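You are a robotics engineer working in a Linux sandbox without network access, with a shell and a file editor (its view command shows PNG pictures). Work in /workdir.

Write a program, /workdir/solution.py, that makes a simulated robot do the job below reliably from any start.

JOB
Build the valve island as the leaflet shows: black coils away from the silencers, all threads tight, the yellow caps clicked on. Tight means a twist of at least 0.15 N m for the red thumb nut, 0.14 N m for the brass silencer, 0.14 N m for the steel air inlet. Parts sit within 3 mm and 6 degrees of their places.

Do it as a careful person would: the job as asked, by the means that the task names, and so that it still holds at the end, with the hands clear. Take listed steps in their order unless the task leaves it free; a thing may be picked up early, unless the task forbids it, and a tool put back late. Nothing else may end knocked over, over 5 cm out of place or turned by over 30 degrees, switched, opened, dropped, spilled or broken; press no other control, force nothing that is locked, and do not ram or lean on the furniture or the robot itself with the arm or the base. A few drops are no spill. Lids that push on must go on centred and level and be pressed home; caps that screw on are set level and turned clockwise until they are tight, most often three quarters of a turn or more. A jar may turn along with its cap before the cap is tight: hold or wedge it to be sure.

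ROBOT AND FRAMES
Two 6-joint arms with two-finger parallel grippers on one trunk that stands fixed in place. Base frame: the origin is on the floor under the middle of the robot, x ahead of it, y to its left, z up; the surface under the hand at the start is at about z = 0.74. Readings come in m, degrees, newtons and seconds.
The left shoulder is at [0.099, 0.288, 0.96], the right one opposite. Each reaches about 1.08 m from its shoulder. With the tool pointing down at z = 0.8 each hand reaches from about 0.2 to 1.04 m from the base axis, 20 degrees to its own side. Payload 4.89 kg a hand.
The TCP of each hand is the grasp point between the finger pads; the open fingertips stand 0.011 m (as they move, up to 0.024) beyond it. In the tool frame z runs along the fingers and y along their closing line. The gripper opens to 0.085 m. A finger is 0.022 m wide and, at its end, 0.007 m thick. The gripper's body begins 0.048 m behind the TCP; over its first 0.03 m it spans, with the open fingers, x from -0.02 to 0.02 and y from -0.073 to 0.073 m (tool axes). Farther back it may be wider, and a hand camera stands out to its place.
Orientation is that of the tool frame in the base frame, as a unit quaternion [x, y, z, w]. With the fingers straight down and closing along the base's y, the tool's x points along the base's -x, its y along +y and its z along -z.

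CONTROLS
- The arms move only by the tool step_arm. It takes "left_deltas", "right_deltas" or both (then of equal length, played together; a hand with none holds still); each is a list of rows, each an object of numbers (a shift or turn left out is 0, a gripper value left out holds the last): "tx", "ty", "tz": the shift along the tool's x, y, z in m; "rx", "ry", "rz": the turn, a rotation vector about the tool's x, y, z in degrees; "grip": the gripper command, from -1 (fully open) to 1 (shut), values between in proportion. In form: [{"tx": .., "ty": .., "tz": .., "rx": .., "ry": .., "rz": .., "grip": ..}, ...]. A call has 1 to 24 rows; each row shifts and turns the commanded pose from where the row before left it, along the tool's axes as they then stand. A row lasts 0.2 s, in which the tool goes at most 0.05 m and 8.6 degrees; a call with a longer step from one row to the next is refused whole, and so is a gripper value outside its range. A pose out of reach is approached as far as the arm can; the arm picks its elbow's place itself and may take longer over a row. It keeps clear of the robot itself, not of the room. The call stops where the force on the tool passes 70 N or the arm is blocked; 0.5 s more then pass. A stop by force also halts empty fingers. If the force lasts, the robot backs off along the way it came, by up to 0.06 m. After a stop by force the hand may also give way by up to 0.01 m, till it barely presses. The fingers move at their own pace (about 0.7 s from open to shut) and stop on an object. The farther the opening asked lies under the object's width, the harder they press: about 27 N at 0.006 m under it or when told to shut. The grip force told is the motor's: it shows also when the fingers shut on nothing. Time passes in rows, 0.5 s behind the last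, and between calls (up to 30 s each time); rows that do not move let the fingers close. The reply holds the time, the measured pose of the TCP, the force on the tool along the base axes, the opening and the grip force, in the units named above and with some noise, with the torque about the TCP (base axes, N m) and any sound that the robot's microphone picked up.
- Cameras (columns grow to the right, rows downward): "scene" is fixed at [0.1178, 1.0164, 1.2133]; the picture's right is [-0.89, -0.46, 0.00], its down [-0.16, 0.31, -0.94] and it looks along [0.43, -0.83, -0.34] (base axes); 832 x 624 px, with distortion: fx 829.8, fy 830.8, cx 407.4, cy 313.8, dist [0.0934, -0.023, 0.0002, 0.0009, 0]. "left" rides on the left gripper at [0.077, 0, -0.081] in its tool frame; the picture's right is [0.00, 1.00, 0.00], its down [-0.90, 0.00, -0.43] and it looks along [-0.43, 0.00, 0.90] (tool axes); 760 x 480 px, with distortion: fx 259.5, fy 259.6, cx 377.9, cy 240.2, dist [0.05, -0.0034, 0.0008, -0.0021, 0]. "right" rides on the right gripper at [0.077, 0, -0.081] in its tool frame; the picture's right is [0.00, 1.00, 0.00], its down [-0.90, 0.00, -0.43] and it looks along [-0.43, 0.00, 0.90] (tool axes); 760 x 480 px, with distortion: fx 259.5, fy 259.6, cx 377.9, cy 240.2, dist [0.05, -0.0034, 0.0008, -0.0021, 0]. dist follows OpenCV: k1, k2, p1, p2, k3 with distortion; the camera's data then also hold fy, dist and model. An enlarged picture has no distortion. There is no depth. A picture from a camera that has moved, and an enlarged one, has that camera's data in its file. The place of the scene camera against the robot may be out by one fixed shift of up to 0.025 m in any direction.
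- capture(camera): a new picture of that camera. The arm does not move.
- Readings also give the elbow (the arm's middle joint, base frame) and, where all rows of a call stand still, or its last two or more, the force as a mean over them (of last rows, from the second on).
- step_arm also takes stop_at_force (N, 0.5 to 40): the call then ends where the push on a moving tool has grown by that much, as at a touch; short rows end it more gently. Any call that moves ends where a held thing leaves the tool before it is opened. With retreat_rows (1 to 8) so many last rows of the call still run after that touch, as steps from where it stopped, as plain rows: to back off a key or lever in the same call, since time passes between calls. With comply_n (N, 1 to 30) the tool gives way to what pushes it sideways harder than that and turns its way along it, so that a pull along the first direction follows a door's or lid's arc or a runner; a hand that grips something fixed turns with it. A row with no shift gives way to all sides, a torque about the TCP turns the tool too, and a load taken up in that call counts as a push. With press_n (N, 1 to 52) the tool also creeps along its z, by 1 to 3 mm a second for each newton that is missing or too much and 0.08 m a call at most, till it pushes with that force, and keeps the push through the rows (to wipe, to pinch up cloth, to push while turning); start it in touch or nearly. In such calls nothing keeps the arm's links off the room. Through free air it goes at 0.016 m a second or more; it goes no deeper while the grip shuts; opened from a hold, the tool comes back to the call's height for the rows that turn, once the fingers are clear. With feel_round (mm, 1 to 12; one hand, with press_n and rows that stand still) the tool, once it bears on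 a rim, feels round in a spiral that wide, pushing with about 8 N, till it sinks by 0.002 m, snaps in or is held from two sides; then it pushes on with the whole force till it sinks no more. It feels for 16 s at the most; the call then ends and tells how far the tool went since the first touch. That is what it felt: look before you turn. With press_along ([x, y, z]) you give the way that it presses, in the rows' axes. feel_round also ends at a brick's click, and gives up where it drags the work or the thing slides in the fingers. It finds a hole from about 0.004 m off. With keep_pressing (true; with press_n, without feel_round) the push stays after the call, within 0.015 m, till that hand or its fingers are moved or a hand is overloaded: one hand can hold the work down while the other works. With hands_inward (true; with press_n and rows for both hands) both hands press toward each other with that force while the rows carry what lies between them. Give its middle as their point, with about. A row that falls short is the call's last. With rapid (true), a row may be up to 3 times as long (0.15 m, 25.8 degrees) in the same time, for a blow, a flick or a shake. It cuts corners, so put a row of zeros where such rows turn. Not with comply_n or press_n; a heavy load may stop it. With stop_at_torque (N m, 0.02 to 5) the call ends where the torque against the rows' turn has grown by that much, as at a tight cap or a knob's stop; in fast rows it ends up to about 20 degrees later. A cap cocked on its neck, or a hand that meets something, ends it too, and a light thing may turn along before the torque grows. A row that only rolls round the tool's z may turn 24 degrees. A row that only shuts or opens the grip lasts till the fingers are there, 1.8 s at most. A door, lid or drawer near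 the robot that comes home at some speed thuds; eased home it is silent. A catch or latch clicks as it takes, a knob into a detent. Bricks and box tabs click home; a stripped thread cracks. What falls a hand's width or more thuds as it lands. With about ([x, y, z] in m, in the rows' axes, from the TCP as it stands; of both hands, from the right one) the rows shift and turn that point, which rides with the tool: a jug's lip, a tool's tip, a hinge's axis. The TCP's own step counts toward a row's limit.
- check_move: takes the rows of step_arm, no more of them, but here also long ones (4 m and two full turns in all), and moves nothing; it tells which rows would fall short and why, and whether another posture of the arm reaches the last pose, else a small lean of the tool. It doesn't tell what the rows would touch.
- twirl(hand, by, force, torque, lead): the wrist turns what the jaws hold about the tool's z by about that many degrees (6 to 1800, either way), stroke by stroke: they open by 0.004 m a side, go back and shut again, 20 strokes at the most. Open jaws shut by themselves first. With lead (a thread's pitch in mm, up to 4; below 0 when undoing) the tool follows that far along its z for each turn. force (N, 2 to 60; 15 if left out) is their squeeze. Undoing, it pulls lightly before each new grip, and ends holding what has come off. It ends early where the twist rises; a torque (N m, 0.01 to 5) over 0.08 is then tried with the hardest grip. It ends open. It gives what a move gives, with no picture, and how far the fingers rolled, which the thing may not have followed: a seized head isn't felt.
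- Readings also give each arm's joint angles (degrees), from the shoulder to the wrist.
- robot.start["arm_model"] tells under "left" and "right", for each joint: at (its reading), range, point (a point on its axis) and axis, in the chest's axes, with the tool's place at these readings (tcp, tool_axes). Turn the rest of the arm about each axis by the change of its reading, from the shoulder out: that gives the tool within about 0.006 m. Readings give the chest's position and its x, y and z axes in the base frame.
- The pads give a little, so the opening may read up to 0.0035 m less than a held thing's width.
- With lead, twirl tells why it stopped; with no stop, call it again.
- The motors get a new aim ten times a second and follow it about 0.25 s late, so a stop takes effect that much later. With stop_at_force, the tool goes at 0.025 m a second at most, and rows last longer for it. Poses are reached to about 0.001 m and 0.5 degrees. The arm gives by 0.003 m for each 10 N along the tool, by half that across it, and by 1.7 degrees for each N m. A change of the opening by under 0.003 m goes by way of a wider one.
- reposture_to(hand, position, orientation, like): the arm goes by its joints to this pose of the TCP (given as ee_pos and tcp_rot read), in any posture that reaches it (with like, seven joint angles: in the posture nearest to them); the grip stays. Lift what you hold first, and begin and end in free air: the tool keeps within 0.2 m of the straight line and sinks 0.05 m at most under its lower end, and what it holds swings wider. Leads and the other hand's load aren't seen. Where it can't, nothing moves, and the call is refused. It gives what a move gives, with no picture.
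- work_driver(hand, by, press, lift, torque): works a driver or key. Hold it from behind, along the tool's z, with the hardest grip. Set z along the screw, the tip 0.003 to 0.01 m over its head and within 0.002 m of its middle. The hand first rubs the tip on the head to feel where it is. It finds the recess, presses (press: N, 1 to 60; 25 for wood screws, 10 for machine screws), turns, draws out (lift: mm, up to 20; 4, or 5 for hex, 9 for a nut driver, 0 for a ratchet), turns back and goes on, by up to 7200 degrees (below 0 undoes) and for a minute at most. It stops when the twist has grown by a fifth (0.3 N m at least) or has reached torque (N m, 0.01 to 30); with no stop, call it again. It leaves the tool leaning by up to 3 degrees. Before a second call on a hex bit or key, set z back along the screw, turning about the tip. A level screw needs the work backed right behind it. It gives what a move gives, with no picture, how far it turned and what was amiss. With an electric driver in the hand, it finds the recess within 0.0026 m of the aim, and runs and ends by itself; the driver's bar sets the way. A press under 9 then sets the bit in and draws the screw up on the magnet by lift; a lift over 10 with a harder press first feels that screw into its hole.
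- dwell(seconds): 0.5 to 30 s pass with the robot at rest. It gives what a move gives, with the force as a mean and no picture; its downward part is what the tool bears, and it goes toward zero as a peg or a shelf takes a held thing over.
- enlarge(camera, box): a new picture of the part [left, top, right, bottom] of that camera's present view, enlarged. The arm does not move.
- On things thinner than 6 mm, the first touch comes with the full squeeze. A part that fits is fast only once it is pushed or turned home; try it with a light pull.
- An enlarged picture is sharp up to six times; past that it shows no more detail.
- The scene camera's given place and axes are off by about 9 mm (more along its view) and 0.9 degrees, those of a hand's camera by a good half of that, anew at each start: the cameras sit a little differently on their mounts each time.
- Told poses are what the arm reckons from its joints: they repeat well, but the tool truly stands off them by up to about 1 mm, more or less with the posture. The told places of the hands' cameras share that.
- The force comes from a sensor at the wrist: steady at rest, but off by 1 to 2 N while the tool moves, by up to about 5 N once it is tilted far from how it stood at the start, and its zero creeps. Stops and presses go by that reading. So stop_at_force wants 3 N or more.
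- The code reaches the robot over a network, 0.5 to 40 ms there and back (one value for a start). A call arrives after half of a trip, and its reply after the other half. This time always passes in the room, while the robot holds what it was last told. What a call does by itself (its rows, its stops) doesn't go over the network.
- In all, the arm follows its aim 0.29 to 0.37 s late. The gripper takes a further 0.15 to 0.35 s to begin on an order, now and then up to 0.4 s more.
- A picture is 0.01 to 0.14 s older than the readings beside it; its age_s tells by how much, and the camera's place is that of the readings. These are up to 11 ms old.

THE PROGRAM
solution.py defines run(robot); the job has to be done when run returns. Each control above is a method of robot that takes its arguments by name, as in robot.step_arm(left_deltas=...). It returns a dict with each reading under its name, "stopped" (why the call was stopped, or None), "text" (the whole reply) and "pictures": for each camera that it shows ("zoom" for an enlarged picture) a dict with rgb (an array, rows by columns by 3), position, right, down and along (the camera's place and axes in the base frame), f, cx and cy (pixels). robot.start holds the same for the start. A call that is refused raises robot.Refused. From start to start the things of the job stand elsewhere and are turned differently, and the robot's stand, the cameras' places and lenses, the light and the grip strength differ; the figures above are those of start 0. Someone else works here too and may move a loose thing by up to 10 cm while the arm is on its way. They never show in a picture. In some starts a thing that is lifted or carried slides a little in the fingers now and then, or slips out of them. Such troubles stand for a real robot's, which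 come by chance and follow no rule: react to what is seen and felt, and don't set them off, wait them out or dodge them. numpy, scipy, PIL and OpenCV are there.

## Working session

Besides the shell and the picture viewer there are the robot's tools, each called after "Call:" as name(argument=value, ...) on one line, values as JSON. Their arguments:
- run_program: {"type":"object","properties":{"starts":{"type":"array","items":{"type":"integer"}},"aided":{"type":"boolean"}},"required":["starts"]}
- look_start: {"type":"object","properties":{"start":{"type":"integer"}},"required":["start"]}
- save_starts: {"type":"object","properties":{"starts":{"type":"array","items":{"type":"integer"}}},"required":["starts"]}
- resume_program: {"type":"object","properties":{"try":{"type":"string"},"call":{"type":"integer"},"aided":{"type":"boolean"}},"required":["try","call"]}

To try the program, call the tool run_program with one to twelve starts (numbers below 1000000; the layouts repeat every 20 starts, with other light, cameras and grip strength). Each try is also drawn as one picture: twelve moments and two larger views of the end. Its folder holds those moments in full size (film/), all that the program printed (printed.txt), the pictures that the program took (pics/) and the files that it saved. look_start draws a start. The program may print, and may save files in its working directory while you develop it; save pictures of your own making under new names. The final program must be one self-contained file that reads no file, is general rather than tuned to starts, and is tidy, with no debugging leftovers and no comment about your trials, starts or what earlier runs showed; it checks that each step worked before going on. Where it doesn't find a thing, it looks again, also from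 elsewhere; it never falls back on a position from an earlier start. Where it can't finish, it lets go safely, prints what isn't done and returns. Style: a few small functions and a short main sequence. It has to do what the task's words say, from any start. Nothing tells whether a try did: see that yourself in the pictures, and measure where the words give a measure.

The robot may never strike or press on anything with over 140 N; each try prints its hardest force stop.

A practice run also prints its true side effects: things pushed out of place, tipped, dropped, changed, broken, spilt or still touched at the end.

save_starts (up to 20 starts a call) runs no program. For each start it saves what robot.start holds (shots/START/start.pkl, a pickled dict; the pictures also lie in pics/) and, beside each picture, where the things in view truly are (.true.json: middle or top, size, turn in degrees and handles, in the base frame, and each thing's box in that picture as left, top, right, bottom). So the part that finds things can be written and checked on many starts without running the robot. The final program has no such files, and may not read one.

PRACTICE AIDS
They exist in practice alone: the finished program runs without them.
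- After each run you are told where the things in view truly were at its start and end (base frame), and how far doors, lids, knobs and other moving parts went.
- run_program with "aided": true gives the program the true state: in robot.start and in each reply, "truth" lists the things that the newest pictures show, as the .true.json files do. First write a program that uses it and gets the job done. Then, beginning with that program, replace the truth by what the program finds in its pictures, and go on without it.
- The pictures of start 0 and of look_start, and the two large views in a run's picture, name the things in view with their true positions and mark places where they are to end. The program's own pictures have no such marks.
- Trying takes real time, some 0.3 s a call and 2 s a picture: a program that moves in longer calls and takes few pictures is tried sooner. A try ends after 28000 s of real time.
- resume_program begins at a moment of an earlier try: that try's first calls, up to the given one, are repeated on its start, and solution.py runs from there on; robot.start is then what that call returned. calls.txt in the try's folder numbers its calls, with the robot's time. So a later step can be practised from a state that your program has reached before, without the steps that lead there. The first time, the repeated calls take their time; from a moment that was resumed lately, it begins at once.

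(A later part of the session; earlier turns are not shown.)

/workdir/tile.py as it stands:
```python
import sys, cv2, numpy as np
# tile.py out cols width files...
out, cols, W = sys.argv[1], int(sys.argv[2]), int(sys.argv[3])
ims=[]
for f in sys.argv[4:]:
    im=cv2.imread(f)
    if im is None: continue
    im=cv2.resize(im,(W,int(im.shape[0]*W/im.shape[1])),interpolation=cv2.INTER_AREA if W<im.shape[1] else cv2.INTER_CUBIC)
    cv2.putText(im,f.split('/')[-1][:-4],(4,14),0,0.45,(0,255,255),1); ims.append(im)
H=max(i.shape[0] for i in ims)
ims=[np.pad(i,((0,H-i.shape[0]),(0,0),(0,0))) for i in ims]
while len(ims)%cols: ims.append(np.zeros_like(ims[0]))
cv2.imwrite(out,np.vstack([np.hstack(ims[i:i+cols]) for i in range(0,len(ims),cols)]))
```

Call:
run_program(starts=[0,4,5,11], aided=true)

```text
start 0: the program ran to its end; ended at 55 s after 43 calls; force stops 0; side effects: none; picture: runs/006_start0/film.png
truly, at the start (base frame, m): valve manifold middle [0.517, 0.133, 0.785], turned 9.0 degrees; green gasket middle [0.565, 0.47, 0.759], turned -90.0 degrees; blue vacuum valve middle [0.779, 0.35, 0.759], turned -93.0 degrees; green gasket middle [0.565, 0.42, 0.759], turned -90.0 degrees; red blow-off valve middle [0.38, 0.314, 0.759], turned -37.0 degrees; green gasket middle [0.565, 0.37, 0.759], turned -90.0 degrees; grey blanking block middle [0.705, 0.532, 0.759], turned -15.0 degrees; green gasket middle [0.565, 0.32, 0.759], turned -90.0 degrees; blue vacuum valve middle [0.707, 0.329, 0.767], turned 178.0 degrees; green gasket middle [0.565, 0.27, 0.759], turned -90.0 degrees; red blow-off valve middle [0.432, -0.03, 0.759], turned -138.0 degrees; teal clamp bar middle [0.733, -0.318, 0.752], turned -13.0 degrees; yellow signal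 cap middle [0.713, 0.16, 0.752], turned -55.0 degrees; yellow signal cap middle [0.802, -0.19, 0.752], turned 2.0 degrees; yellow signal cap middle [0.655, -0.139, 0.76], turned -145.0 degrees; yellow signal cap middle [0.693, -0.019, 0.752], turned -152.0 degrees
truly, at the end (base frame, m): valve manifold middle [0.517, 0.133, 0.785], turned 9.0 degrees; green gasket middle [0.565, 0.47, 0.759], turned -90.0 degrees; blue vacuum valve middle [0.779, 0.35, 0.759], turned -93.0 degrees; green gasket middle [0.565, 0.42, 0.759], turned -90.0 degrees; red blow-off valve middle [0.38, 0.314, 0.759], turned -37.0 degrees; green gasket middle [0.565, 0.37, 0.759], turned -90.0 degrees; grey blanking block middle [0.705, 0.532, 0.759], turned -15.0 degrees; green gasket middle [0.565, 0.32, 0.759], turned -90.0 degrees; blue vacuum valve middle [0.707, 0.329, 0.767], turned 178.0 degrees; green gasket middle [0.565, 0.27, 0.759], turned -90.0 degrees; red blow-off valve middle [0.432, -0.03, 0.759], turned -138.0 degrees; teal clamp bar middle [0.733, -0.318, 0.752], turned -13.0 degrees; yellow signal cap middle [0.713, 0.16, 0.752], turned -55.0 degrees; yellow signal cap middle [0.802, -0.19, 0.752], turned 2.0 degrees; yellow signal cap middle [0.655, -0.139, 0.76], turned -145.0 degrees; yellow signal cap middle [0.693, -0.019, 0.752], turned -152.0 degrees
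6549 40

start 4: the program ran to its end; ended at 57 s after 43 calls; force stops 0; side effects: none; picture: runs/006_start4/film.png
truly, at the start (base frame, m): valve manifold middle [0.613, -0.015, 0.785], turned -61.0 degrees; green gasket middle [0.665, 0.37, 0.759], turned -90.0 degrees; blue vacuum valve middle [0.59, 0.467, 0.759], turned 17.0 degrees; green gasket middle [0.665, 0.32, 0.759], turned -90.0 degrees; red blow-off valve middle [0.575, 0.268, 0.75], turned 10.0 degrees; green gasket middle [0.665, 0.27, 0.759], turned -90.0 degrees; grey blanking block middle [0.897, 0.394, 0.755], turned 45.0 degrees; green gasket middle [0.665, 0.22, 0.759], turned -90.0 degrees; blue vacuum valve middle [0.9, 0.26, 0.759], turned -10.0 degrees; green gasket middle [0.665, 0.17, 0.759], turned -90.0 degrees; red blow-off valve middle [0.843, 0.019, 0.759], turned 69.0 degrees; teal clamp bar middle [0.819, -0.364, 0.754], turned -18.0 degrees; yellow signal cap middle [0.874, -0.067, 0.752], turned 101.0 degrees; yellow signal cap middle [0.59, -0.349, 0.749], turned -89.0 degrees; yellow signal cap middle [0.806, -0.438, 0.752], turned 128.0 degrees; yellow signal cap middle [0.81, -0.05, 0.752], turned -110.0 degrees
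truly, at the end (base frame, m): valve manifold middle [0.613, -0.015, 0.785], turned -61.0 degrees; green gasket middle [0.665, 0.37, 0.759], turned -90.0 degrees; blue vacuum valve middle [0.59, 0.467, 0.759], turned 17.0 degrees; green gasket middle [0.665, 0.32, 0.759], turned -90.0 degrees; red blow-off valve middle [0.575, 0.268, 0.75], turned 10.0 degrees; green gasket middle [0.665, 0.27, 0.759], turned -90.0 degrees; grey blanking block middle [0.897, 0.394, 0.755], turned 45.0 degrees; green gasket middle [0.665, 0.22, 0.759], turned -90.0 degrees; blue vacuum valve middle [0.9, 0.26, 0.759], turned -10.0 degrees; green gasket middle [0.665, 0.17, 0.759], turned -90.0 degrees; red blow-off valve middle [0.843, 0.019, 0.759], turned 69.0 degrees; teal clamp bar middle [0.819, -0.364, 0.754], turned -18.0 degrees; yellow signal cap middle [0.874, -0.067, 0.752], turned 101.0 degrees; yellow signal cap middle [0.59, -0.349, 0.749], turned -89.0 degrees; yellow signal cap middle [0.806, -0.438, 0.752], turned 128.0 degrees; yellow signal cap middle [0.81, -0.05, 0.752], turned -110.0 degrees
6548 41

start 5: the program ran to its end; ended at 56 s after 43 calls; force stops 0; side effects: none; picture: runs/006_start5/film.png
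truly, at the start (base frame, m): valve manifold middle [0.62, 0.04, 0.785], turned 81.0 degrees; green gasket middle [0.665, 0.42, 0.759], turned -90.0 degrees; blue vacuum valve middle [0.506, 0.382, 0.759], turned -4.0 degrees; green gasket middle [0.665, 0.37, 0.759], turned -90.0 degrees; red blow-off valve middle [0.845, 0.316, 0.765], turned 77.0 degrees; green gasket middle [0.665, 0.32, 0.759], turned -90.0 degrees; grey blanking block middle [0.56, 0.401, 0.755], turned -179.0 degrees; green gasket middle [0.665, 0.27, 0.759], turned -90.0 degrees; blue vacuum valve middle [0.811, 0.161, 0.75], turned -60.0 degrees; green gasket middle [0.665, 0.22, 0.759], turned -90.0 degrees; red blow-off valve middle [0.848, 0.478, 0.759], turned -144.0 degrees; teal clamp bar middle [0.595, -0.245, 0.753], turned 3.0 degrees; yellow signal cap middle [0.632, -0.298, 0.76], turned -74.0 degrees; yellow signal cap middle [0.808, 0.106, 0.752], turned 99.0 degrees; yellow signal cap middle [0.613, -0.132, 0.76], turned -61.0 degrees; yellow signal cap middle [0.87, -0.037, 0.752], turned 74.0 degrees
truly, at the end (base frame, m): valve manifold middle [0.62, 0.04, 0.785], turned 81.0 degrees; green gasket middle [0.665, 0.42, 0.759], turned -90.0 degrees; blue vacuum valve middle [0.506, 0.382, 0.759], turned -4.0 degrees; green gasket middle [0.665, 0.37, 0.759], turned -90.0 degrees; red blow-off valve middle [0.845, 0.316, 0.765], turned 77.0 degrees; green gasket middle [0.665, 0.32, 0.759], turned -90.0 degrees; grey blanking block middle [0.56, 0.401, 0.755], turned -179.0 degrees; green gasket middle [0.665, 0.27, 0.759], turned -90.0 degrees; blue vacuum valve middle [0.811, 0.161, 0.75], turned -60.0 degrees; green gasket middle [0.665, 0.22, 0.759], turned -90.0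 degrees; red blow-off valve middle [0.848, 0.478, 0.759], turned -144.0 degrees; teal clamp bar middle [0.595, -0.245, 0.753], turned 3.0 degrees; yellow signal cap middle [0.632, -0.298, 0.76], turned -74.0 degrees; yellow signal cap middle [0.808, 0.106, 0.752], turned 99.0 degrees; yellow signal cap middle [0.613, -0.132, 0.76], turned -61.0 degrees; yellow signal cap middle [0.87, -0.037, 0.752], turned 74.0 degrees
6549 41

start 11: the program ran to its end; ended at 59 s after 43 calls; force stops 0; side effects: none; picture: runs/006_start11/film.png
truly, at the start (base frame, m): valve manifold middle [0.725, 0.023, 0.785], turned -15.0 degrees; green gasket middle [0.715, 0.37, 0.759], turned -90.0 degrees; blue vacuum valve middle [0.817, 0.284, 0.767], turned -107.0 degrees; green gasket middle [0.715, 0.32, 0.759], turned -90.0 degrees; red blow-off valve middle [0.946, 0.37, 0.759], turned -91.0 degrees; green gasket middle [0.715, 0.27, 0.759], turned -90.0 degrees; grey blanking block middle [0.735, 0.434, 0.75], turned -123.0 degrees; green gasket middle [0.715, 0.22, 0.759], turned -90.0 degrees; blue vacuum valve middle [0.88, 0.175, 0.767], turned 61.0 degrees; green gasket middle [0.715, 0.17, 0.759], turned -90.0 degrees; red blow-off valve middle [0.945, 0.293, 0.759], turned 136.0 degrees; teal clamp bar middle [0.791, -0.415, 0.746], turned -1.0 degrees; yellow signal cap middle [0.668, -0.315, 0.76], turned -66.0 degrees; yellow signal cap middle [0.802, -0.34, 0.76], turned -59.0 degrees; yellow signal cap middle [0.779, -0.265, 0.76], turned -140.0 degrees; yellow signal cap middle [0.748, -0.37, 0.76], turned 119.0 degrees
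truly, at the end (base frame, m): valve manifold middle [0.725, 0.023, 0.785], turned -15.0 degrees; green gasket middle [0.715, 0.37, 0.759], turned -90.0 degrees; blue vacuum valve middle [0.817, 0.284, 0.767], turned -107.0 degrees; green gasket middle [0.715, 0.32, 0.759], turned -90.0 degrees; red blow-off valve middle [0.946, 0.37, 0.759], turned -91.0 degrees; green gasket middle [0.715, 0.27, 0.759], turned -90.0 degrees; grey blanking block middle [0.735, 0.434, 0.75], turned -123.0 degrees; green gasket middle [0.715, 0.22, 0.759], turned -90.0 degrees; blue vacuum valve middle [0.88, 0.175, 0.767], turned 61.0 degrees; green gasket middle [0.715, 0.17, 0.759], turned -90.0 degrees; red blow-off valve middle [0.945, 0.293, 0.759], turned 136.0 degrees; teal clamp bar middle [0.791, -0.415, 0.746], turned -1.0 degrees; yellow signal cap middle [0.668, -0.315, 0.76], turned -66.0 degrees; yellow signal cap middle [0.802, -0.34, 0.76], turned -59.0 degrees; yellow signal cap middle [0.779, -0.265, 0.76], turned -140.0 degrees; yellow signal cap middle [0.748, -0.37, 0.76], turned 119.0 degrees
6550 42
```

Call:
run_program(starts=[2,3,6,7,8,9,10,12,13,14,16,17], aided=true)

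```text
start 2: the program ran to its end; ended at 59 s after 43 calls; force stops 0; side effects: none; picture: runs/007_start2/film.png
truly, at the start (base frame, m): valve manifold middle [0.602, 0.09, 0.785], turned 152.0 degrees; green gasket middle [0.665, 0.47, 0.759], turned -90.0 degrees; blue vacuum valve middle [0.529, 0.302, 0.759], turned 148.0 degrees; green gasket middle [0.665, 0.42, 0.759], turned -90.0 degrees; red blow-off valve middle [0.807, 0.557, 0.759], turned -157.0 degrees; green gasket middle [0.665, 0.37, 0.759], turned -90.0 degrees; grey blanking block middle [0.889, 0.423, 0.755], turned -70.0 degrees; green gasket middle [0.665, 0.32, 0.759], turned -90.0 degrees; blue vacuum valve middle [0.85, 0.49, 0.765], turned -85.0 degrees; green gasket middle [0.665, 0.27, 0.759], turned -90.0 degrees; red blow-off valve middle [0.808, 0.212, 0.764], turned -8.0 degrees; teal clamp bar middle [0.628, -0.293, 0.754], turned -139.0 degrees; yellow signal cap middle [0.725, -0.058, 0.752], turned -148.0 degrees; yellow signal cap middle [0.869, -0.117, 0.76], turned -129.0 degrees; yellow signal cap middle [0.563, -0.144, 0.752], turned -126.0 degrees; yellow signal cap middle [0.778, 0.118, 0.752], turned -49.0 degrees
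truly, at the end (base frame, m): valve manifold middle [0.602, 0.09, 0.785], turned 152.0 degrees; green gasket middle [0.665, 0.47, 0.759], turned -90.0 degrees; blue vacuum valve middle [0.529, 0.302, 0.759], turned 148.0 degrees; green gasket middle [0.665, 0.42, 0.759], turned -90.0 degrees; red blow-off valve middle [0.807, 0.557, 0.759], turned -157.0 degrees; green gasket middle [0.665, 0.37, 0.759], turned -90.0 degrees; grey blanking block middle [0.889, 0.423, 0.755], turned -70.0 degrees; green gasket middle [0.665, 0.32, 0.759], turned -90.0 degrees; blue vacuum valve middle [0.85, 0.49, 0.765], turned -85.0 degrees; green gasket middle [0.665, 0.27, 0.759], turned -90.0 degrees; red blow-off valve middle [0.808, 0.212, 0.764], turned -8.0 degrees; teal clamp bar middle [0.628, -0.293, 0.754], turned -139.0 degrees; yellow signal cap middle [0.725, -0.058, 0.752], turned -148.0 degrees; yellow signal cap middle [0.869, -0.117, 0.76], turned -129.0 degrees; yellow signal cap middle [0.563, -0.144, 0.752], turned -126.0 degrees; yellow signal cap middle [0.778, 0.118, 0.752], turned -49.0 degrees
6636 98

start 3: the program ran to its end; ended at 58 s after 43 calls; force stops 0; side effects: none; picture: runs/007_start3/film.png
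truly, at the start (base frame, m): valve manifold middle [0.786, 0.072, 0.785], turned 170.0 degrees; green gasket middle [0.715, 0.42, 0.759], turned -90.0 degrees; blue vacuum valve middle [0.526, 0.233, 0.759], turned 5.0 degrees; green gasket middle [0.715, 0.37, 0.759], turned -90.0 degrees; red blow-off valve middle [0.897, 0.277, 0.759], turned 1.0 degrees; green gasket middle [0.715, 0.32, 0.759], turned -90.0 degrees; grey blanking block middle [0.8, 0.491, 0.755], turned 79.0 degrees; green gasket middle [0.715, 0.27, 0.759], turned -90.0 degrees; blue vacuum valve middle [0.71, 0.482, 0.759], turned 98.0 degrees; green gasket middle [0.715, 0.22, 0.759], turned -90.0 degrees; red blow-off valve middle [0.829, 0.379, 0.767], turned -137.0 degrees; teal clamp bar middle [0.798, -0.429, 0.751], turned -56.0 degrees; yellow signal cap middle [0.915, -0.178, 0.76], turned 7.0 degrees; yellow signal cap middle [0.573, 0.059, 0.752], turned -173.0 degrees; yellow signal cap middle [0.644, -0.259, 0.752], turned 6.0 degrees; yellow signal cap middle [0.863, -0.21, 0.76], turned -8.0 degrees
truly, at the end (base frame, m): valve manifold middle [0.786, 0.072, 0.785], turned 170.0 degrees; green gasket middle [0.715, 0.42, 0.759], turned -90.0 degrees; blue vacuum valve middle [0.526, 0.233, 0.759], turned 5.0 degrees; green gasket middle [0.715, 0.37, 0.759], turned -90.0 degrees; red blow-off valve middle [0.897, 0.277, 0.759], turned 1.0 degrees; green gasket middle [0.715, 0.32, 0.759], turned -90.0 degrees; grey blanking block middle [0.8, 0.491, 0.755], turned 79.0 degrees; green gasket middle [0.715, 0.27, 0.759], turned -90.0 degrees; blue vacuum valve middle [0.71, 0.482, 0.759], turned 98.0 degrees; green gasket middle [0.715, 0.22, 0.759], turned -90.0 degrees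; red blow-off valve middle [0.829, 0.379, 0.767], turned -137.0 degrees; teal clamp bar middle [0.798, -0.429, 0.751], turned -56.0 degrees; yellow signal cap middle [0.915, -0.178, 0.76], turned 7.0 degrees; yellow signal cap middle [0.573, 0.059, 0.752], turned -173.0 degrees; yellow signal cap middle [0.644, -0.259, 0.752], turned 6.0 degrees; yellow signal cap middle [0.863, -0.21, 0.76], turned -8.0 degrees
6739 66

start 6: the program ran to its end; ended at 60 s after 43 calls; force stops 0; side effects: none; picture: runs/007_start6/film.png
truly, at the start (base frame, m): valve manifold middle [0.73, -0.059, 0.785], turned -93.0 degrees; green gasket middle [0.715, 0.32, 0.759], turned -90.0 degrees; blue vacuum valve middle [0.947, 0.195, 0.759], turned 4.0 degrees; green gasket middle [0.715, 0.27, 0.759], turned -90.0 degrees; red blow-off valve middle [0.613, 0.374, 0.759], turned 2.0 degrees; green gasket middle [0.715, 0.22, 0.759], turned -90.0 degrees; grey blanking block middle [0.789, 0.443, 0.755], turned -140.0 degrees; green gasket middle [0.715, 0.17, 0.759], turned -90.0 degrees; blue vacuum valve middle [0.895, 0.274, 0.765], turned -113.0 degrees; green gasket middle [0.715, 0.12, 0.759], turned -90.0 degrees; red blow-off valve middle [0.855, 0.081, 0.765], turned 155.0 degrees; teal clamp bar middle [0.79, -0.432, 0.754], turned 0.0 degrees; yellow signal cap middle [0.677, -0.383, 0.76], turned -86.0 degrees; yellow signal cap middle [0.743, -0.485, 0.752], turned 72.0 degrees; yellow signal cap middle [0.643, -0.315, 0.752], turned -124.0 degrees; yellow signal cap middle [0.661, -0.213, 0.752], turned 0.0 degrees
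truly, at the end (base frame, m): valve manifold middle [0.73, -0.059, 0.785], turned -93.0 degrees; green gasket middle [0.715, 0.32, 0.759], turned -90.0 degrees; blue vacuum valve middle [0.947, 0.195, 0.759], turned 4.0 degrees; green gasket middle [0.715, 0.27, 0.759], turned -90.0 degrees; red blow-off valve middle [0.613, 0.374, 0.759], turned 2.0 degrees; green gasket middle [0.715, 0.22, 0.759], turned -90.0 degrees; grey blanking block middle [0.789, 0.443, 0.755], turned -140.0 degrees; green gasket middle [0.715, 0.17, 0.759], turned -90.0 degrees; blue vacuum valve middle [0.895, 0.274, 0.765], turned -113.0 degrees; green gasket middle [0.715, 0.12, 0.759], turned -90.0 degrees; red blow-off valve middle [0.855, 0.081, 0.765], turned 155.0 degrees; teal clamp bar middle [0.79, -0.432, 0.754], turned 0.0 degrees; yellow signal cap middle [0.677, -0.383, 0.76], turned -86.0 degrees; yellow signal cap middle [0.743, -0.485, 0.752], turned 72.0 degrees; yellow signal cap middle [0.643, -0.315, 0.752], turned -124.0 degrees; yellow signal cap middle [0.661, -0.213, 0.752], turned 0.0 degrees
6637 99

start 7: the program ran to its end; ended at 56 s after 43 calls; force stops 0; side effects: none; picture: runs/007_start7/film.png
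truly, at the start (base frame, m): valve manifold middle [0.603, 0.024, 0.785], turned -88.0 degrees; green gasket middle [0.565, 0.42, 0.759], turned -90.0 degrees; blue vacuum valve middle [0.769, 0.474, 0.759], turned -19.0 degrees; green gasket middle [0.565, 0.37, 0.759], turned -90.0 degrees; red blow-off valve middle [0.37, 0.229, 0.759], turned 87.0 degrees; green gasket middle [0.565, 0.32, 0.759], turned -90.0 degrees; grey blanking block middle [0.713, 0.255, 0.763], turned -60.0 degrees; green gasket middle [0.565, 0.27, 0.759], turned -90.0 degrees; blue vacuum valve middle [0.756, 0.379, 0.759], turned 162.0 degrees; green gasket middle [0.565, 0.22, 0.759], turned -90.0 degrees; red blow-off valve middle [0.732, -0.076, 0.759], turned 51.0 degrees; teal clamp bar middle [0.64, -0.332, 0.754], turned 0.0 degrees; yellow signal cap middle [0.479, 0.099, 0.752], turned 96.0 degrees; yellow signal cap middle [0.703, -0.383, 0.752], turned 138.0 degrees; yellow signal cap middle [0.611, -0.389, 0.752], turned 68.0 degrees; yellow signal cap middle [0.55, -0.441, 0.752], turned 28.0 degrees
truly, at the end (base frame, m): valve manifold middle [0.603, 0.024, 0.785], turned -88.0 degrees; green gasket middle [0.565, 0.42, 0.759], turned -90.0 degrees; blue vacuum valve middle [0.769, 0.474, 0.759], turned -19.0 degrees; green gasket middle [0.565, 0.37, 0.759], turned -90.0 degrees; red blow-off valve middle [0.37, 0.229, 0.759], turned 87.0 degrees; green gasket middle [0.565, 0.32, 0.759], turned -90.0 degrees; grey blanking block middle [0.713, 0.255, 0.763], turned -60.0 degrees; green gasket middle [0.565, 0.27, 0.759], turned -90.0 degrees; blue vacuum valve middle [0.756, 0.379, 0.759], turned 162.0 degrees; green gasket middle [0.565, 0.22, 0.759], turned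 -90.0 degrees; red blow-off valve middle [0.732, -0.076, 0.759], turned 51.0 degrees; teal clamp bar middle [0.64, -0.332, 0.754], turned 0.0 degrees; yellow signal cap middle [0.479, 0.099, 0.752], turned 96.0 degrees; yellow signal cap middle [0.703, -0.383, 0.752], turned 138.0 degrees; yellow signal cap middle [0.611, -0.389, 0.752], turned 68.0 degrees; yellow signal cap middle [0.55, -0.441, 0.752], turned 28.0 degrees
6740 66

start 8: the program ran to its end; ended at 58 s after 43 calls; force stops 0; side effects: none; picture: runs/007_start8/film.png
truly, at the start (base frame, m): valve manifold middle [0.689, -0.018, 0.785], turned -85.0 degrees; green gasket middle [0.665, 0.37, 0.759], turned -90.0 degrees; blue vacuum valve middle [0.684, 0.482, 0.759], turned 116.0 degrees; green gasket middle [0.665, 0.32, 0.759], turned -90.0 degrees; red blow-off valve middle [0.881, 0.161, 0.759], turned -177.0 degrees; green gasket middle [0.665, 0.27, 0.759], turned -90.0 degrees; grey blanking block middle [0.893, 0.352, 0.755], turned -57.0 degrees; green gasket middle [0.665, 0.22, 0.759], turned -90.0 degrees; blue vacuum valve middle [0.884, 0.426, 0.759], turned 107.0 degrees; green gasket middle [0.665, 0.17, 0.759], turned -90.0 degrees; red blow-off valve middle [0.749, 0.333, 0.767], turned -46.0 degrees; teal clamp bar middle [0.707, -0.415, 0.752], turned -12.0 degrees; yellow signal cap middle [0.669, -0.252, 0.76], turned 157.0 degrees; yellow signal cap middle [0.84, -0.051, 0.752], turned -5.0 degrees; yellow signal cap middle [0.553, -0.255, 0.752], turned -93.0 degrees; yellow signal cap middle [0.591, -0.262, 0.752], turned 94.0 degrees
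truly, at the end (base frame, m): valve manifold middle [0.689, -0.018, 0.785], turned -85.0 degrees; green gasket middle [0.665, 0.37, 0.759], turned -90.0 degrees; blue vacuum valve middle [0.684, 0.482, 0.759], turned 116.0 degrees; green gasket middle [0.665, 0.32, 0.759], turned -90.0 degrees; red blow-off valve middle [0.881, 0.161, 0.759], turned -177.0 degrees; green gasket middle [0.665, 0.27, 0.759], turned -90.0 degrees; grey blanking block middle [0.893, 0.352, 0.755], turned -57.0 degrees; green gasket middle [0.665, 0.22, 0.759], turned -90.0 degrees; blue vacuum valve middle [0.884, 0.426, 0.759], turned 107.0 degrees; green gasket middle [0.665, 0.17, 0.759], turned -90.0 degrees; red blow-off valve middle [0.749, 0.333, 0.767], turned -46.0 degrees; teal clamp bar middle [0.707, -0.415, 0.752], turned -12.0 degrees; yellow signal cap middle [0.669, -0.252, 0.76], turned 157.0 degrees; yellow signal cap middle [0.84, -0.051, 0.752], turned -5.0 degrees; yellow signal cap middle [0.553, -0.255, 0.752], turned -93.0 degrees; yellow signal cap middle [0.591, -0.262, 0.752], turned 94.0 degrees
6735 60

start 9: the program ran to its end; ended at 57 s after 43 calls; force stops 0; side effects: none; picture: runs/007_start9/film.png
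truly, at the start (base frame, m): valve manifold middle [0.599, 0.123, 0.785], turned -28.0 degrees; green gasket middle [0.615, 0.52, 0.759], turned -90.0 degrees; blue vacuum valve middle [0.484, 0.521, 0.759], turned 147.0 degrees; green gasket middle [0.615, 0.47, 0.759], turned -90.0 degrees; red blow-off valve middle [0.708, 0.556, 0.765], turned -60.0 degrees; green gasket middle [0.615, 0.42, 0.759], turned -90.0 degrees; grey blanking block middle [0.817, 0.576, 0.755], turned 27.0 degrees; green gasket middle [0.615, 0.37, 0.759], turned -90.0 degrees; blue vacuum valve middle [0.845, 0.437, 0.759], turned -166.0 degrees; green gasket middle [0.615, 0.32, 0.759], turned -90.0 degrees; red blow-off valve middle [0.739, 0.413, 0.767], turned -92.0 degrees; teal clamp bar middle [0.825, -0.238, 0.754], turned 145.0 degrees; yellow signal cap middle [0.811, 0.133, 0.752], turned 112.0 degrees; yellow signal cap middle [0.592, -0.177, 0.76], turned 76.0 degrees; yellow signal cap middle [0.715, -0.363, 0.752], turned 111.0 degrees; yellow signal cap middle [0.649, -0.165, 0.76], turned 108.0 degrees
truly, at the end (base frame, m): valve manifold middle [0.599, 0.123, 0.785], turned -28.0 degrees; green gasket middle [0.615, 0.52, 0.759], turned -90.0 degrees; blue vacuum valve middle [0.484, 0.521, 0.759], turned 147.0 degrees; green gasket middle [0.615, 0.47, 0.759], turned -90.0 degrees; red blow-off valve middle [0.708, 0.556, 0.765], turned -60.0 degrees; green gasket middle [0.615, 0.42, 0.759], turned -90.0 degrees; grey blanking block middle [0.817, 0.576, 0.755], turned 27.0 degrees; green gasket middle [0.615, 0.37, 0.759], turned -90.0 degrees; blue vacuum valve middle [0.845, 0.437, 0.759], turned -166.0 degrees; green gasket middle [0.615, 0.32, 0.759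], turned -90.0 degrees; red blow-off valve middle [0.739, 0.413, 0.767], turned -92.0 degrees; teal clamp bar middle [0.825, -0.238, 0.754], turned 145.0 degrees; yellow signal cap middle [0.811, 0.133, 0.752], turned 112.0 degrees; yellow signal cap middle [0.592, -0.177, 0.76], turned 76.0 degrees; yellow signal cap middle [0.715, -0.363, 0.752], turned 111.0 degrees; yellow signal cap middle [0.649, -0.165, 0.76], turned 108.0 degrees
6634 98

start 10: the program ran to its end; ended at 60 s after 43 calls; force stops 0; side effects: none; picture: runs/007_start10/film.png
truly, at the start (base frame, m): valve manifold middle [0.681, 0.142, 0.785], turned -92.0 degrees; green gasket middle [0.667, 0.512, 0.759], turned -89.0 degrees; blue vacuum valve middle [0.8, 0.383, 0.767], turned -169.0 degrees; green gasket middle [0.668, 0.462, 0.759], turned -89.0 degrees; red blow-off valve middle [0.858, 0.577, 0.759], turned -169.0 degrees; green gasket middle [0.668, 0.412, 0.759], turned -89.0 degrees; grey blanking block middle [0.858, 0.468, 0.76], turned -113.0 degrees; green gasket middle [0.669, 0.362, 0.759], turned -89.0 degrees; blue vacuum valve middle [0.474, 0.34, 0.759], turned -57.0 degrees; green gasket middle [0.67, 0.312, 0.759], turned -89.0 degrees; red blow-off valve middle [0.638, 0.579, 0.759], turned 81.0 degrees; teal clamp bar middle [0.822, -0.222, 0.754], turned -176.0 degrees; yellow signal cap middle [0.862, 0.088, 0.752], turned -3.0 degrees; yellow signal cap middle [0.851, -0.125, 0.76], turned -161.0 degrees; yellow signal cap middle [0.547, -0.028, 0.752], turned -167.0 degrees; yellow signal cap middle [0.676, -0.196, 0.76], turned 78.0 degrees
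truly, at the end (base frame, m): valve manifold middle [0.681, 0.142, 0.785], turned -92.0 degrees; green gasket middle [0.667, 0.512, 0.759], turned -89.0 degrees; blue vacuum valve middle [0.8, 0.383, 0.767], turned -169.0 degrees; green gasket middle [0.668, 0.462, 0.759], turned -89.0 degrees; red blow-off valve middle [0.858, 0.577, 0.759], turned -169.0 degrees; green gasket middle [0.668, 0.412, 0.759], turned -89.0 degrees; grey blanking block middle [0.858, 0.468, 0.76], turned -113.0 degrees; green gasket middle [0.669, 0.362, 0.759], turned -89.0 degrees; blue vacuum valve middle [0.474, 0.34, 0.759], turned -57.0 degrees; green gasket middle [0.67, 0.312, 0.759], turned -89.0 degrees; red blow-off valve middle [0.638, 0.579, 0.759], turned 81.0 degrees; teal clamp bar middle [0.822, -0.222, 0.754], turned -176.0 degrees; yellow signal cap middle [0.862, 0.088, 0.752], turned -3.0 degrees; yellow signal cap middle [0.851, -0.125, 0.76], turned -161.0 degrees; yellow signal cap middle [0.547, -0.028, 0.752], turned -167.0 degrees; yellow signal cap middle [0.676, -0.196, 0.76], turned 78.0 degrees
6740 66

start 12: the program ran to its end; ended at 60 s after 43 calls; force stops 0; side effects: none; picture: runs/007_start12/film.png
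truly, at the start (base frame, m): valve manifold middle [0.645, 0.035, 0.785], turned -90.0 degrees; green gasket middle [0.615, 0.42, 0.759], turned -90.0 degrees; blue vacuum valve middle [0.472, 0.181, 0.759], turned 167.0 degrees; green gasket middle [0.615, 0.37, 0.759], turned -90.0 degrees; red blow-off valve middle [0.715, 0.315, 0.767], turned -54.0 degrees; green gasket middle [0.615, 0.32, 0.759], turned -90.0 degrees; grey blanking block middle [0.81, 0.437, 0.75], turned 18.0 degrees; green gasket middle [0.615, 0.27, 0.759], turned -90.0 degrees; blue vacuum valve middle [0.651, 0.54, 0.759], turned -6.0 degrees; green gasket middle [0.615, 0.22, 0.759], turned -90.0 degrees; red blow-off valve middle [0.5, 0.252, 0.759], turned -104.0 degrees; teal clamp bar middle [0.576, -0.26, 0.754], turned -91.0 degrees; yellow signal cap middle [0.808, -0.317, 0.76], turned 53.0 degrees; yellow signal cap middle [0.72, -0.158, 0.76], turned 8.0 degrees; yellow signal cap middle [0.811, -0.095, 0.752], turned -44.0 degrees; yellow signal cap middle [0.796, -0.011, 0.752], turned 121.0 degrees
truly, at the end (base frame, m): valve manifold middle [0.645, 0.035, 0.785], turned -90.0 degrees; green gasket middle [0.615, 0.42, 0.759], turned -90.0 degrees; blue vacuum valve middle [0.472, 0.181, 0.759], turned 167.0 degrees; green gasket middle [0.615, 0.37, 0.759], turned -90.0 degrees; red blow-off valve middle [0.715, 0.315, 0.767], turned -54.0 degrees; green gasket middle [0.615, 0.32, 0.759], turned -90.0 degrees; grey blanking block middle [0.81, 0.437, 0.75], turned 18.0 degrees; green gasket middle [0.615, 0.27, 0.759], turned -90.0 degrees; blue vacuum valve middle [0.651, 0.54, 0.759], turned -6.0 degrees; green gasket middle [0.615, 0.22, 0.759], turned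 -90.0 degrees; red blow-off valve middle [0.5, 0.252, 0.759], turned -104.0 degrees; teal clamp bar middle [0.576, -0.26, 0.754], turned -91.0 degrees; yellow signal cap middle [0.808, -0.317, 0.76], turned 53.0 degrees; yellow signal cap middle [0.72, -0.158, 0.76], turned 8.0 degrees; yellow signal cap middle [0.811, -0.095, 0.752], turned -44.0 degrees; yellow signal cap middle [0.796, -0.011, 0.752], turned 121.0 degrees
6768 65

start 13: the program ran to its end; ended at 58 s after 43 calls; force stops 0; side effects: none; picture: runs/007_start13/film.png
truly, at the start (base frame, m): valve manifold middle [0.654, 0.045, 0.785], turned -4.0 degrees; green gasket middle [0.715, 0.37, 0.759], turned -90.0 degrees; blue vacuum valve middle [0.537, 0.197, 0.759], turned -41.0 degrees; green gasket middle [0.715, 0.32, 0.759], turned -90.0 degrees; red blow-off valve middle [0.829, 0.186, 0.767], turned -141.0 degrees; green gasket middle [0.715, 0.27, 0.759], turned -90.0 degrees; grey blanking block middle [0.532, 0.406, 0.755], turned -139.0 degrees; green gasket middle [0.715, 0.22, 0.759], turned -90.0 degrees; blue vacuum valve middle [0.924, 0.422, 0.759], turned 17.0 degrees; green gasket middle [0.715, 0.17, 0.759], turned -90.0 degrees; red blow-off valve middle [0.829, 0.071, 0.759], turned -23.0 degrees; teal clamp bar middle [0.716, -0.405, 0.754], turned 106.0 degrees; yellow signal cap middle [0.908, 0.004, 0.752], turned 118.0 degrees; yellow signal cap middle [0.596, -0.108, 0.752], turned -52.0 degrees; yellow signal cap middle [0.71, -0.166, 0.752], turned 73.0 degrees; yellow signal cap middle [0.644, -0.206, 0.752], turned -130.0 degrees
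truly, at the end (base frame, m): valve manifold middle [0.654, 0.045, 0.785], turned -4.0 degrees; green gasket middle [0.715, 0.37, 0.759], turned -90.0 degrees; blue vacuum valve middle [0.537, 0.197, 0.759], turned -41.0 degrees; green gasket middle [0.715, 0.32, 0.759], turned -90.0 degrees; red blow-off valve middle [0.829, 0.186, 0.767], turned -141.0 degrees; green gasket middle [0.715, 0.27, 0.759], turned -90.0 degrees; grey blanking block middle [0.532, 0.406, 0.755], turned -139.0 degrees; green gasket middle [0.715, 0.22, 0.759], turned -90.0 degrees; blue vacuum valve middle [0.924, 0.422, 0.759], turned 17.0 degrees; green gasket middle [0.715, 0.17, 0.759], turned -90.0 degrees; red blow-off valve middle [0.829, 0.071, 0.759], turned -23.0 degrees; teal clamp bar middle [0.716, -0.405, 0.754], turned 106.0 degrees; yellow signal cap middle [0.908, 0.004, 0.752], turned 118.0 degrees; yellow signal cap middle [0.596, -0.108, 0.752], turned -52.0 degrees; yellow signal cap middle [0.71, -0.166, 0.752], turned 73.0 degrees; yellow signal cap middle [0.644, -0.206, 0.752], turned -130.0 degrees
6767 67

start 14: the program ran to its end; ended at 56 s after 43 calls; force stops 0; side effects: none; picture: runs/007_start14/film.png
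truly, at the start (base frame, m): valve manifold middle [0.732, -0.009, 0.785], turned -178.0 degrees; green gasket middle [0.715, 0.37, 0.759], turned -90.0 degrees; blue vacuum valve middle [0.844, 0.406, 0.766], turned -55.0 degrees; green gasket middle [0.715, 0.32, 0.759], turned -90.0 degrees; red blow-off valve middle [0.768, 0.478, 0.759], turned -172.0 degrees; green gasket middle [0.715, 0.27, 0.759], turned -90.0 degrees; grey blanking block middle [0.585, 0.329, 0.755], turned -17.0 degrees; green gasket middle [0.715, 0.22, 0.759], turned -90.0 degrees; blue vacuum valve middle [0.825, 0.322, 0.767], turned -74.0 degrees; green gasket middle [0.715, 0.17, 0.759], turned -90.0 degrees; red blow-off valve middle [0.905, 0.187, 0.764], turned -110.0 degrees; teal clamp bar middle [0.715, -0.429, 0.752], turned -154.0 degrees; yellow signal cap middle [0.762, -0.242, 0.76], turned -84.0 degrees; yellow signal cap middle [0.837, -0.149, 0.752], turned 119.0 degrees; yellow signal cap middle [0.908, -0.286, 0.76], turned 118.0 degrees; yellow signal cap middle [0.751, -0.34, 0.76], turned 10.0 degrees
truly, at the end (base frame, m): valve manifold middle [0.732, -0.009, 0.785], turned -178.0 degrees; green gasket middle [0.715, 0.37, 0.759], turned -90.0 degrees; blue vacuum valve middle [0.844, 0.406, 0.766], turned -55.0 degrees; green gasket middle [0.715, 0.32, 0.759], turned -90.0 degrees; red blow-off valve middle [0.768, 0.478, 0.759], turned -172.0 degrees; green gasket middle [0.715, 0.27, 0.759], turned -90.0 degrees; grey blanking block middle [0.585, 0.329, 0.755], turned -17.0 degrees; green gasket middle [0.715, 0.22, 0.759], turned -90.0 degrees; blue vacuum valve middle [0.825, 0.322, 0.767], turned -74.0 degrees; green gasket middle [0.715,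 0.17, 0.759], turned -90.0 degrees; red blow-off valve middle [0.905, 0.187, 0.764], turned -110.0 degrees; teal clamp bar middle [0.715, -0.429, 0.752], turned -154.0 degrees; yellow signal cap middle [0.762, -0.242, 0.76], turned -84.0 degrees; yellow signal cap middle [0.837, -0.149, 0.752], turned 119.0 degrees; yellow signal cap middle [0.908, -0.286, 0.76], turned 118.0 degrees; yellow signal cap middle [0.751, -0.34, 0.76], turned 10.0 degrees
6771 65

start 16: the program ran to its end; ended at 59 s after 43 calls; force stops 0; side effects: none; picture: runs/007_start16/film.png
truly, at the start (base frame, m): valve manifold middle [0.65, 0.143, 0.785], turned 150.0 degrees; green gasket middle [0.665, 0.52, 0.759], turned -90.0 degrees; blue vacuum valve middle [0.545, 0.474, 0.759], turned 98.0 degrees; green gasket middle [0.665, 0.47, 0.759], turned -90.0 degrees; red blow-off valve middle [0.845, 0.582, 0.759], turned 50.0 degrees; green gasket middle [0.665, 0.42, 0.759], turned -90.0 degrees; grey blanking block middle [0.752, 0.403, 0.763], turned 168.0 degrees; green gasket middle [0.665, 0.37, 0.759], turned -90.0 degrees; blue vacuum valve middle [0.828, 0.348, 0.767], turned 29.0 degrees; green gasket middle [0.665, 0.32, 0.759], turned -90.0 degrees; red blow-off valve middle [0.898, 0.461, 0.759], turned 127.0 degrees; teal clamp bar middle [0.648, -0.236, 0.754], turned 1.0 degrees; yellow signal cap middle [0.485, -0.182, 0.752], turned 4.0 degrees; yellow signal cap middle [0.575, -0.104, 0.752], turned 26.0 degrees; yellow signal cap middle [0.854, -0.057, 0.76], turned -88.0 degrees; yellow signal cap middle [0.781, -0.005, 0.749], turned -5.0 degrees
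truly, at the end (base frame, m): valve manifold middle [0.65, 0.143, 0.785], turned 150.0 degrees; green gasket middle [0.665, 0.52, 0.759], turned -90.0 degrees; blue vacuum valve middle [0.545, 0.474, 0.759], turned 98.0 degrees; green gasket middle [0.665, 0.47, 0.759], turned -90.0 degrees; red blow-off valve middle [0.845, 0.582, 0.759], turned 50.0 degrees; green gasket middle [0.665, 0.42, 0.759], turned -90.0 degrees; grey blanking block middle [0.752, 0.403, 0.763], turned 168.0 degrees; green gasket middle [0.665, 0.37, 0.759], turned -90.0 degrees; blue vacuum valve middle [0.828, 0.348, 0.767], turned 29.0 degrees; green gasket middle [0.665, 0.32, 0.759], turned -90.0 degrees; red blow-off valve middle [0.898, 0.461, 0.759], turned 127.0 degrees; teal clamp bar middle [0.648, -0.236, 0.754], turned 1.0 degrees; yellow signal cap middle [0.485, -0.182, 0.752], turned 4.0 degrees; yellow signal cap middle [0.575, -0.104, 0.752], turned 26.0 degrees; yellow signal cap middle [0.854, -0.057, 0.76], turned -88.0 degrees; yellow signal cap middle [0.781, -0.005, 0.749], turned -5.0 degrees
6636 101

start 17: the program ran to its end; ended at 61 s after 43 calls; force stops 0; side effects: none; picture: runs/007_start17/film.png
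truly, at the start (base frame, m): valve manifold middle [0.699, 0.084, 0.785], turned -26.0 degrees; green gasket middle [0.715, 0.47, 0.759], turned -90.0 degrees; blue vacuum valve middle [0.867, 0.32, 0.767], turned -28.0 degrees; green gasket middle [0.715, 0.42, 0.759], turned -90.0 degrees; red blow-off valve middle [0.94, 0.412, 0.759], turned -143.0 degrees; green gasket middle [0.715, 0.37, 0.759], turned -90.0 degrees; grey blanking block middle [0.526, 0.486, 0.755], turned -106.0 degrees; green gasket middle [0.715, 0.32, 0.759], turned -90.0 degrees; blue vacuum valve middle [0.777, 0.346, 0.767], turned -5.0 degrees; green gasket middle [0.715, 0.27, 0.759], turned -90.0 degrees; red blow-off valve middle [0.776, 0.572, 0.759], turned 70.0 degrees; teal clamp bar middle [0.661, -0.223, 0.754], turned -100.0 degrees; yellow signal cap middle [0.715, -0.281, 0.76], turned 49.0 degrees; yellow signal cap middle [0.92, 0.072, 0.752], turned -123.0 degrees; yellow signal cap middle [0.906, -0.017, 0.752], turned 171.0 degrees; yellow signal cap middle [0.954, -0.188, 0.752], turned -141.0 degrees
truly, at the end (base frame, m): valve manifold middle [0.699, 0.084, 0.785], turned -26.0 degrees; green gasket middle [0.715, 0.47, 0.759], turned -90.0 degrees; blue vacuum valve middle [0.867, 0.32, 0.767], turned -28.0 degrees; green gasket middle [0.715, 0.42, 0.759], turned -90.0 degrees; red blow-off valve middle [0.94, 0.412, 0.759], turned -143.0 degrees; green gasket middle [0.715, 0.37, 0.759], turned -90.0 degrees; grey blanking block middle [0.526, 0.486, 0.755], turned -106.0 degrees; green gasket middle [0.715, 0.32, 0.759], turned -90.0 degrees; blue vacuum valve middle [0.777, 0.346, 0.767], turned -5.0 degrees; green gasket middle [0.715, 0.27, 0.759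], turned -90.0 degrees; red blow-off valve middle [0.776, 0.572, 0.759], turned 70.0 degrees; teal clamp bar middle [0.661, -0.223, 0.754], turned -100.0 degrees; yellow signal cap middle [0.715, -0.281, 0.76], turned 49.0 degrees; yellow signal cap middle [0.92, 0.072, 0.752], turned -123.0 degrees; yellow signal cap middle [0.906, -0.017, 0.752], turned 171.0 degrees; yellow signal cap middle [0.954, -0.188, 0.752], turned -141.0 degrees
6772 67
```

```bash
cd /workdir/runs/006_start0;  python3 ../../tile.py ../../view/t.png 3 600 o_left[0-3].png o_right[0-3].png c_left[0-3].png
```

```text
(no output)
```

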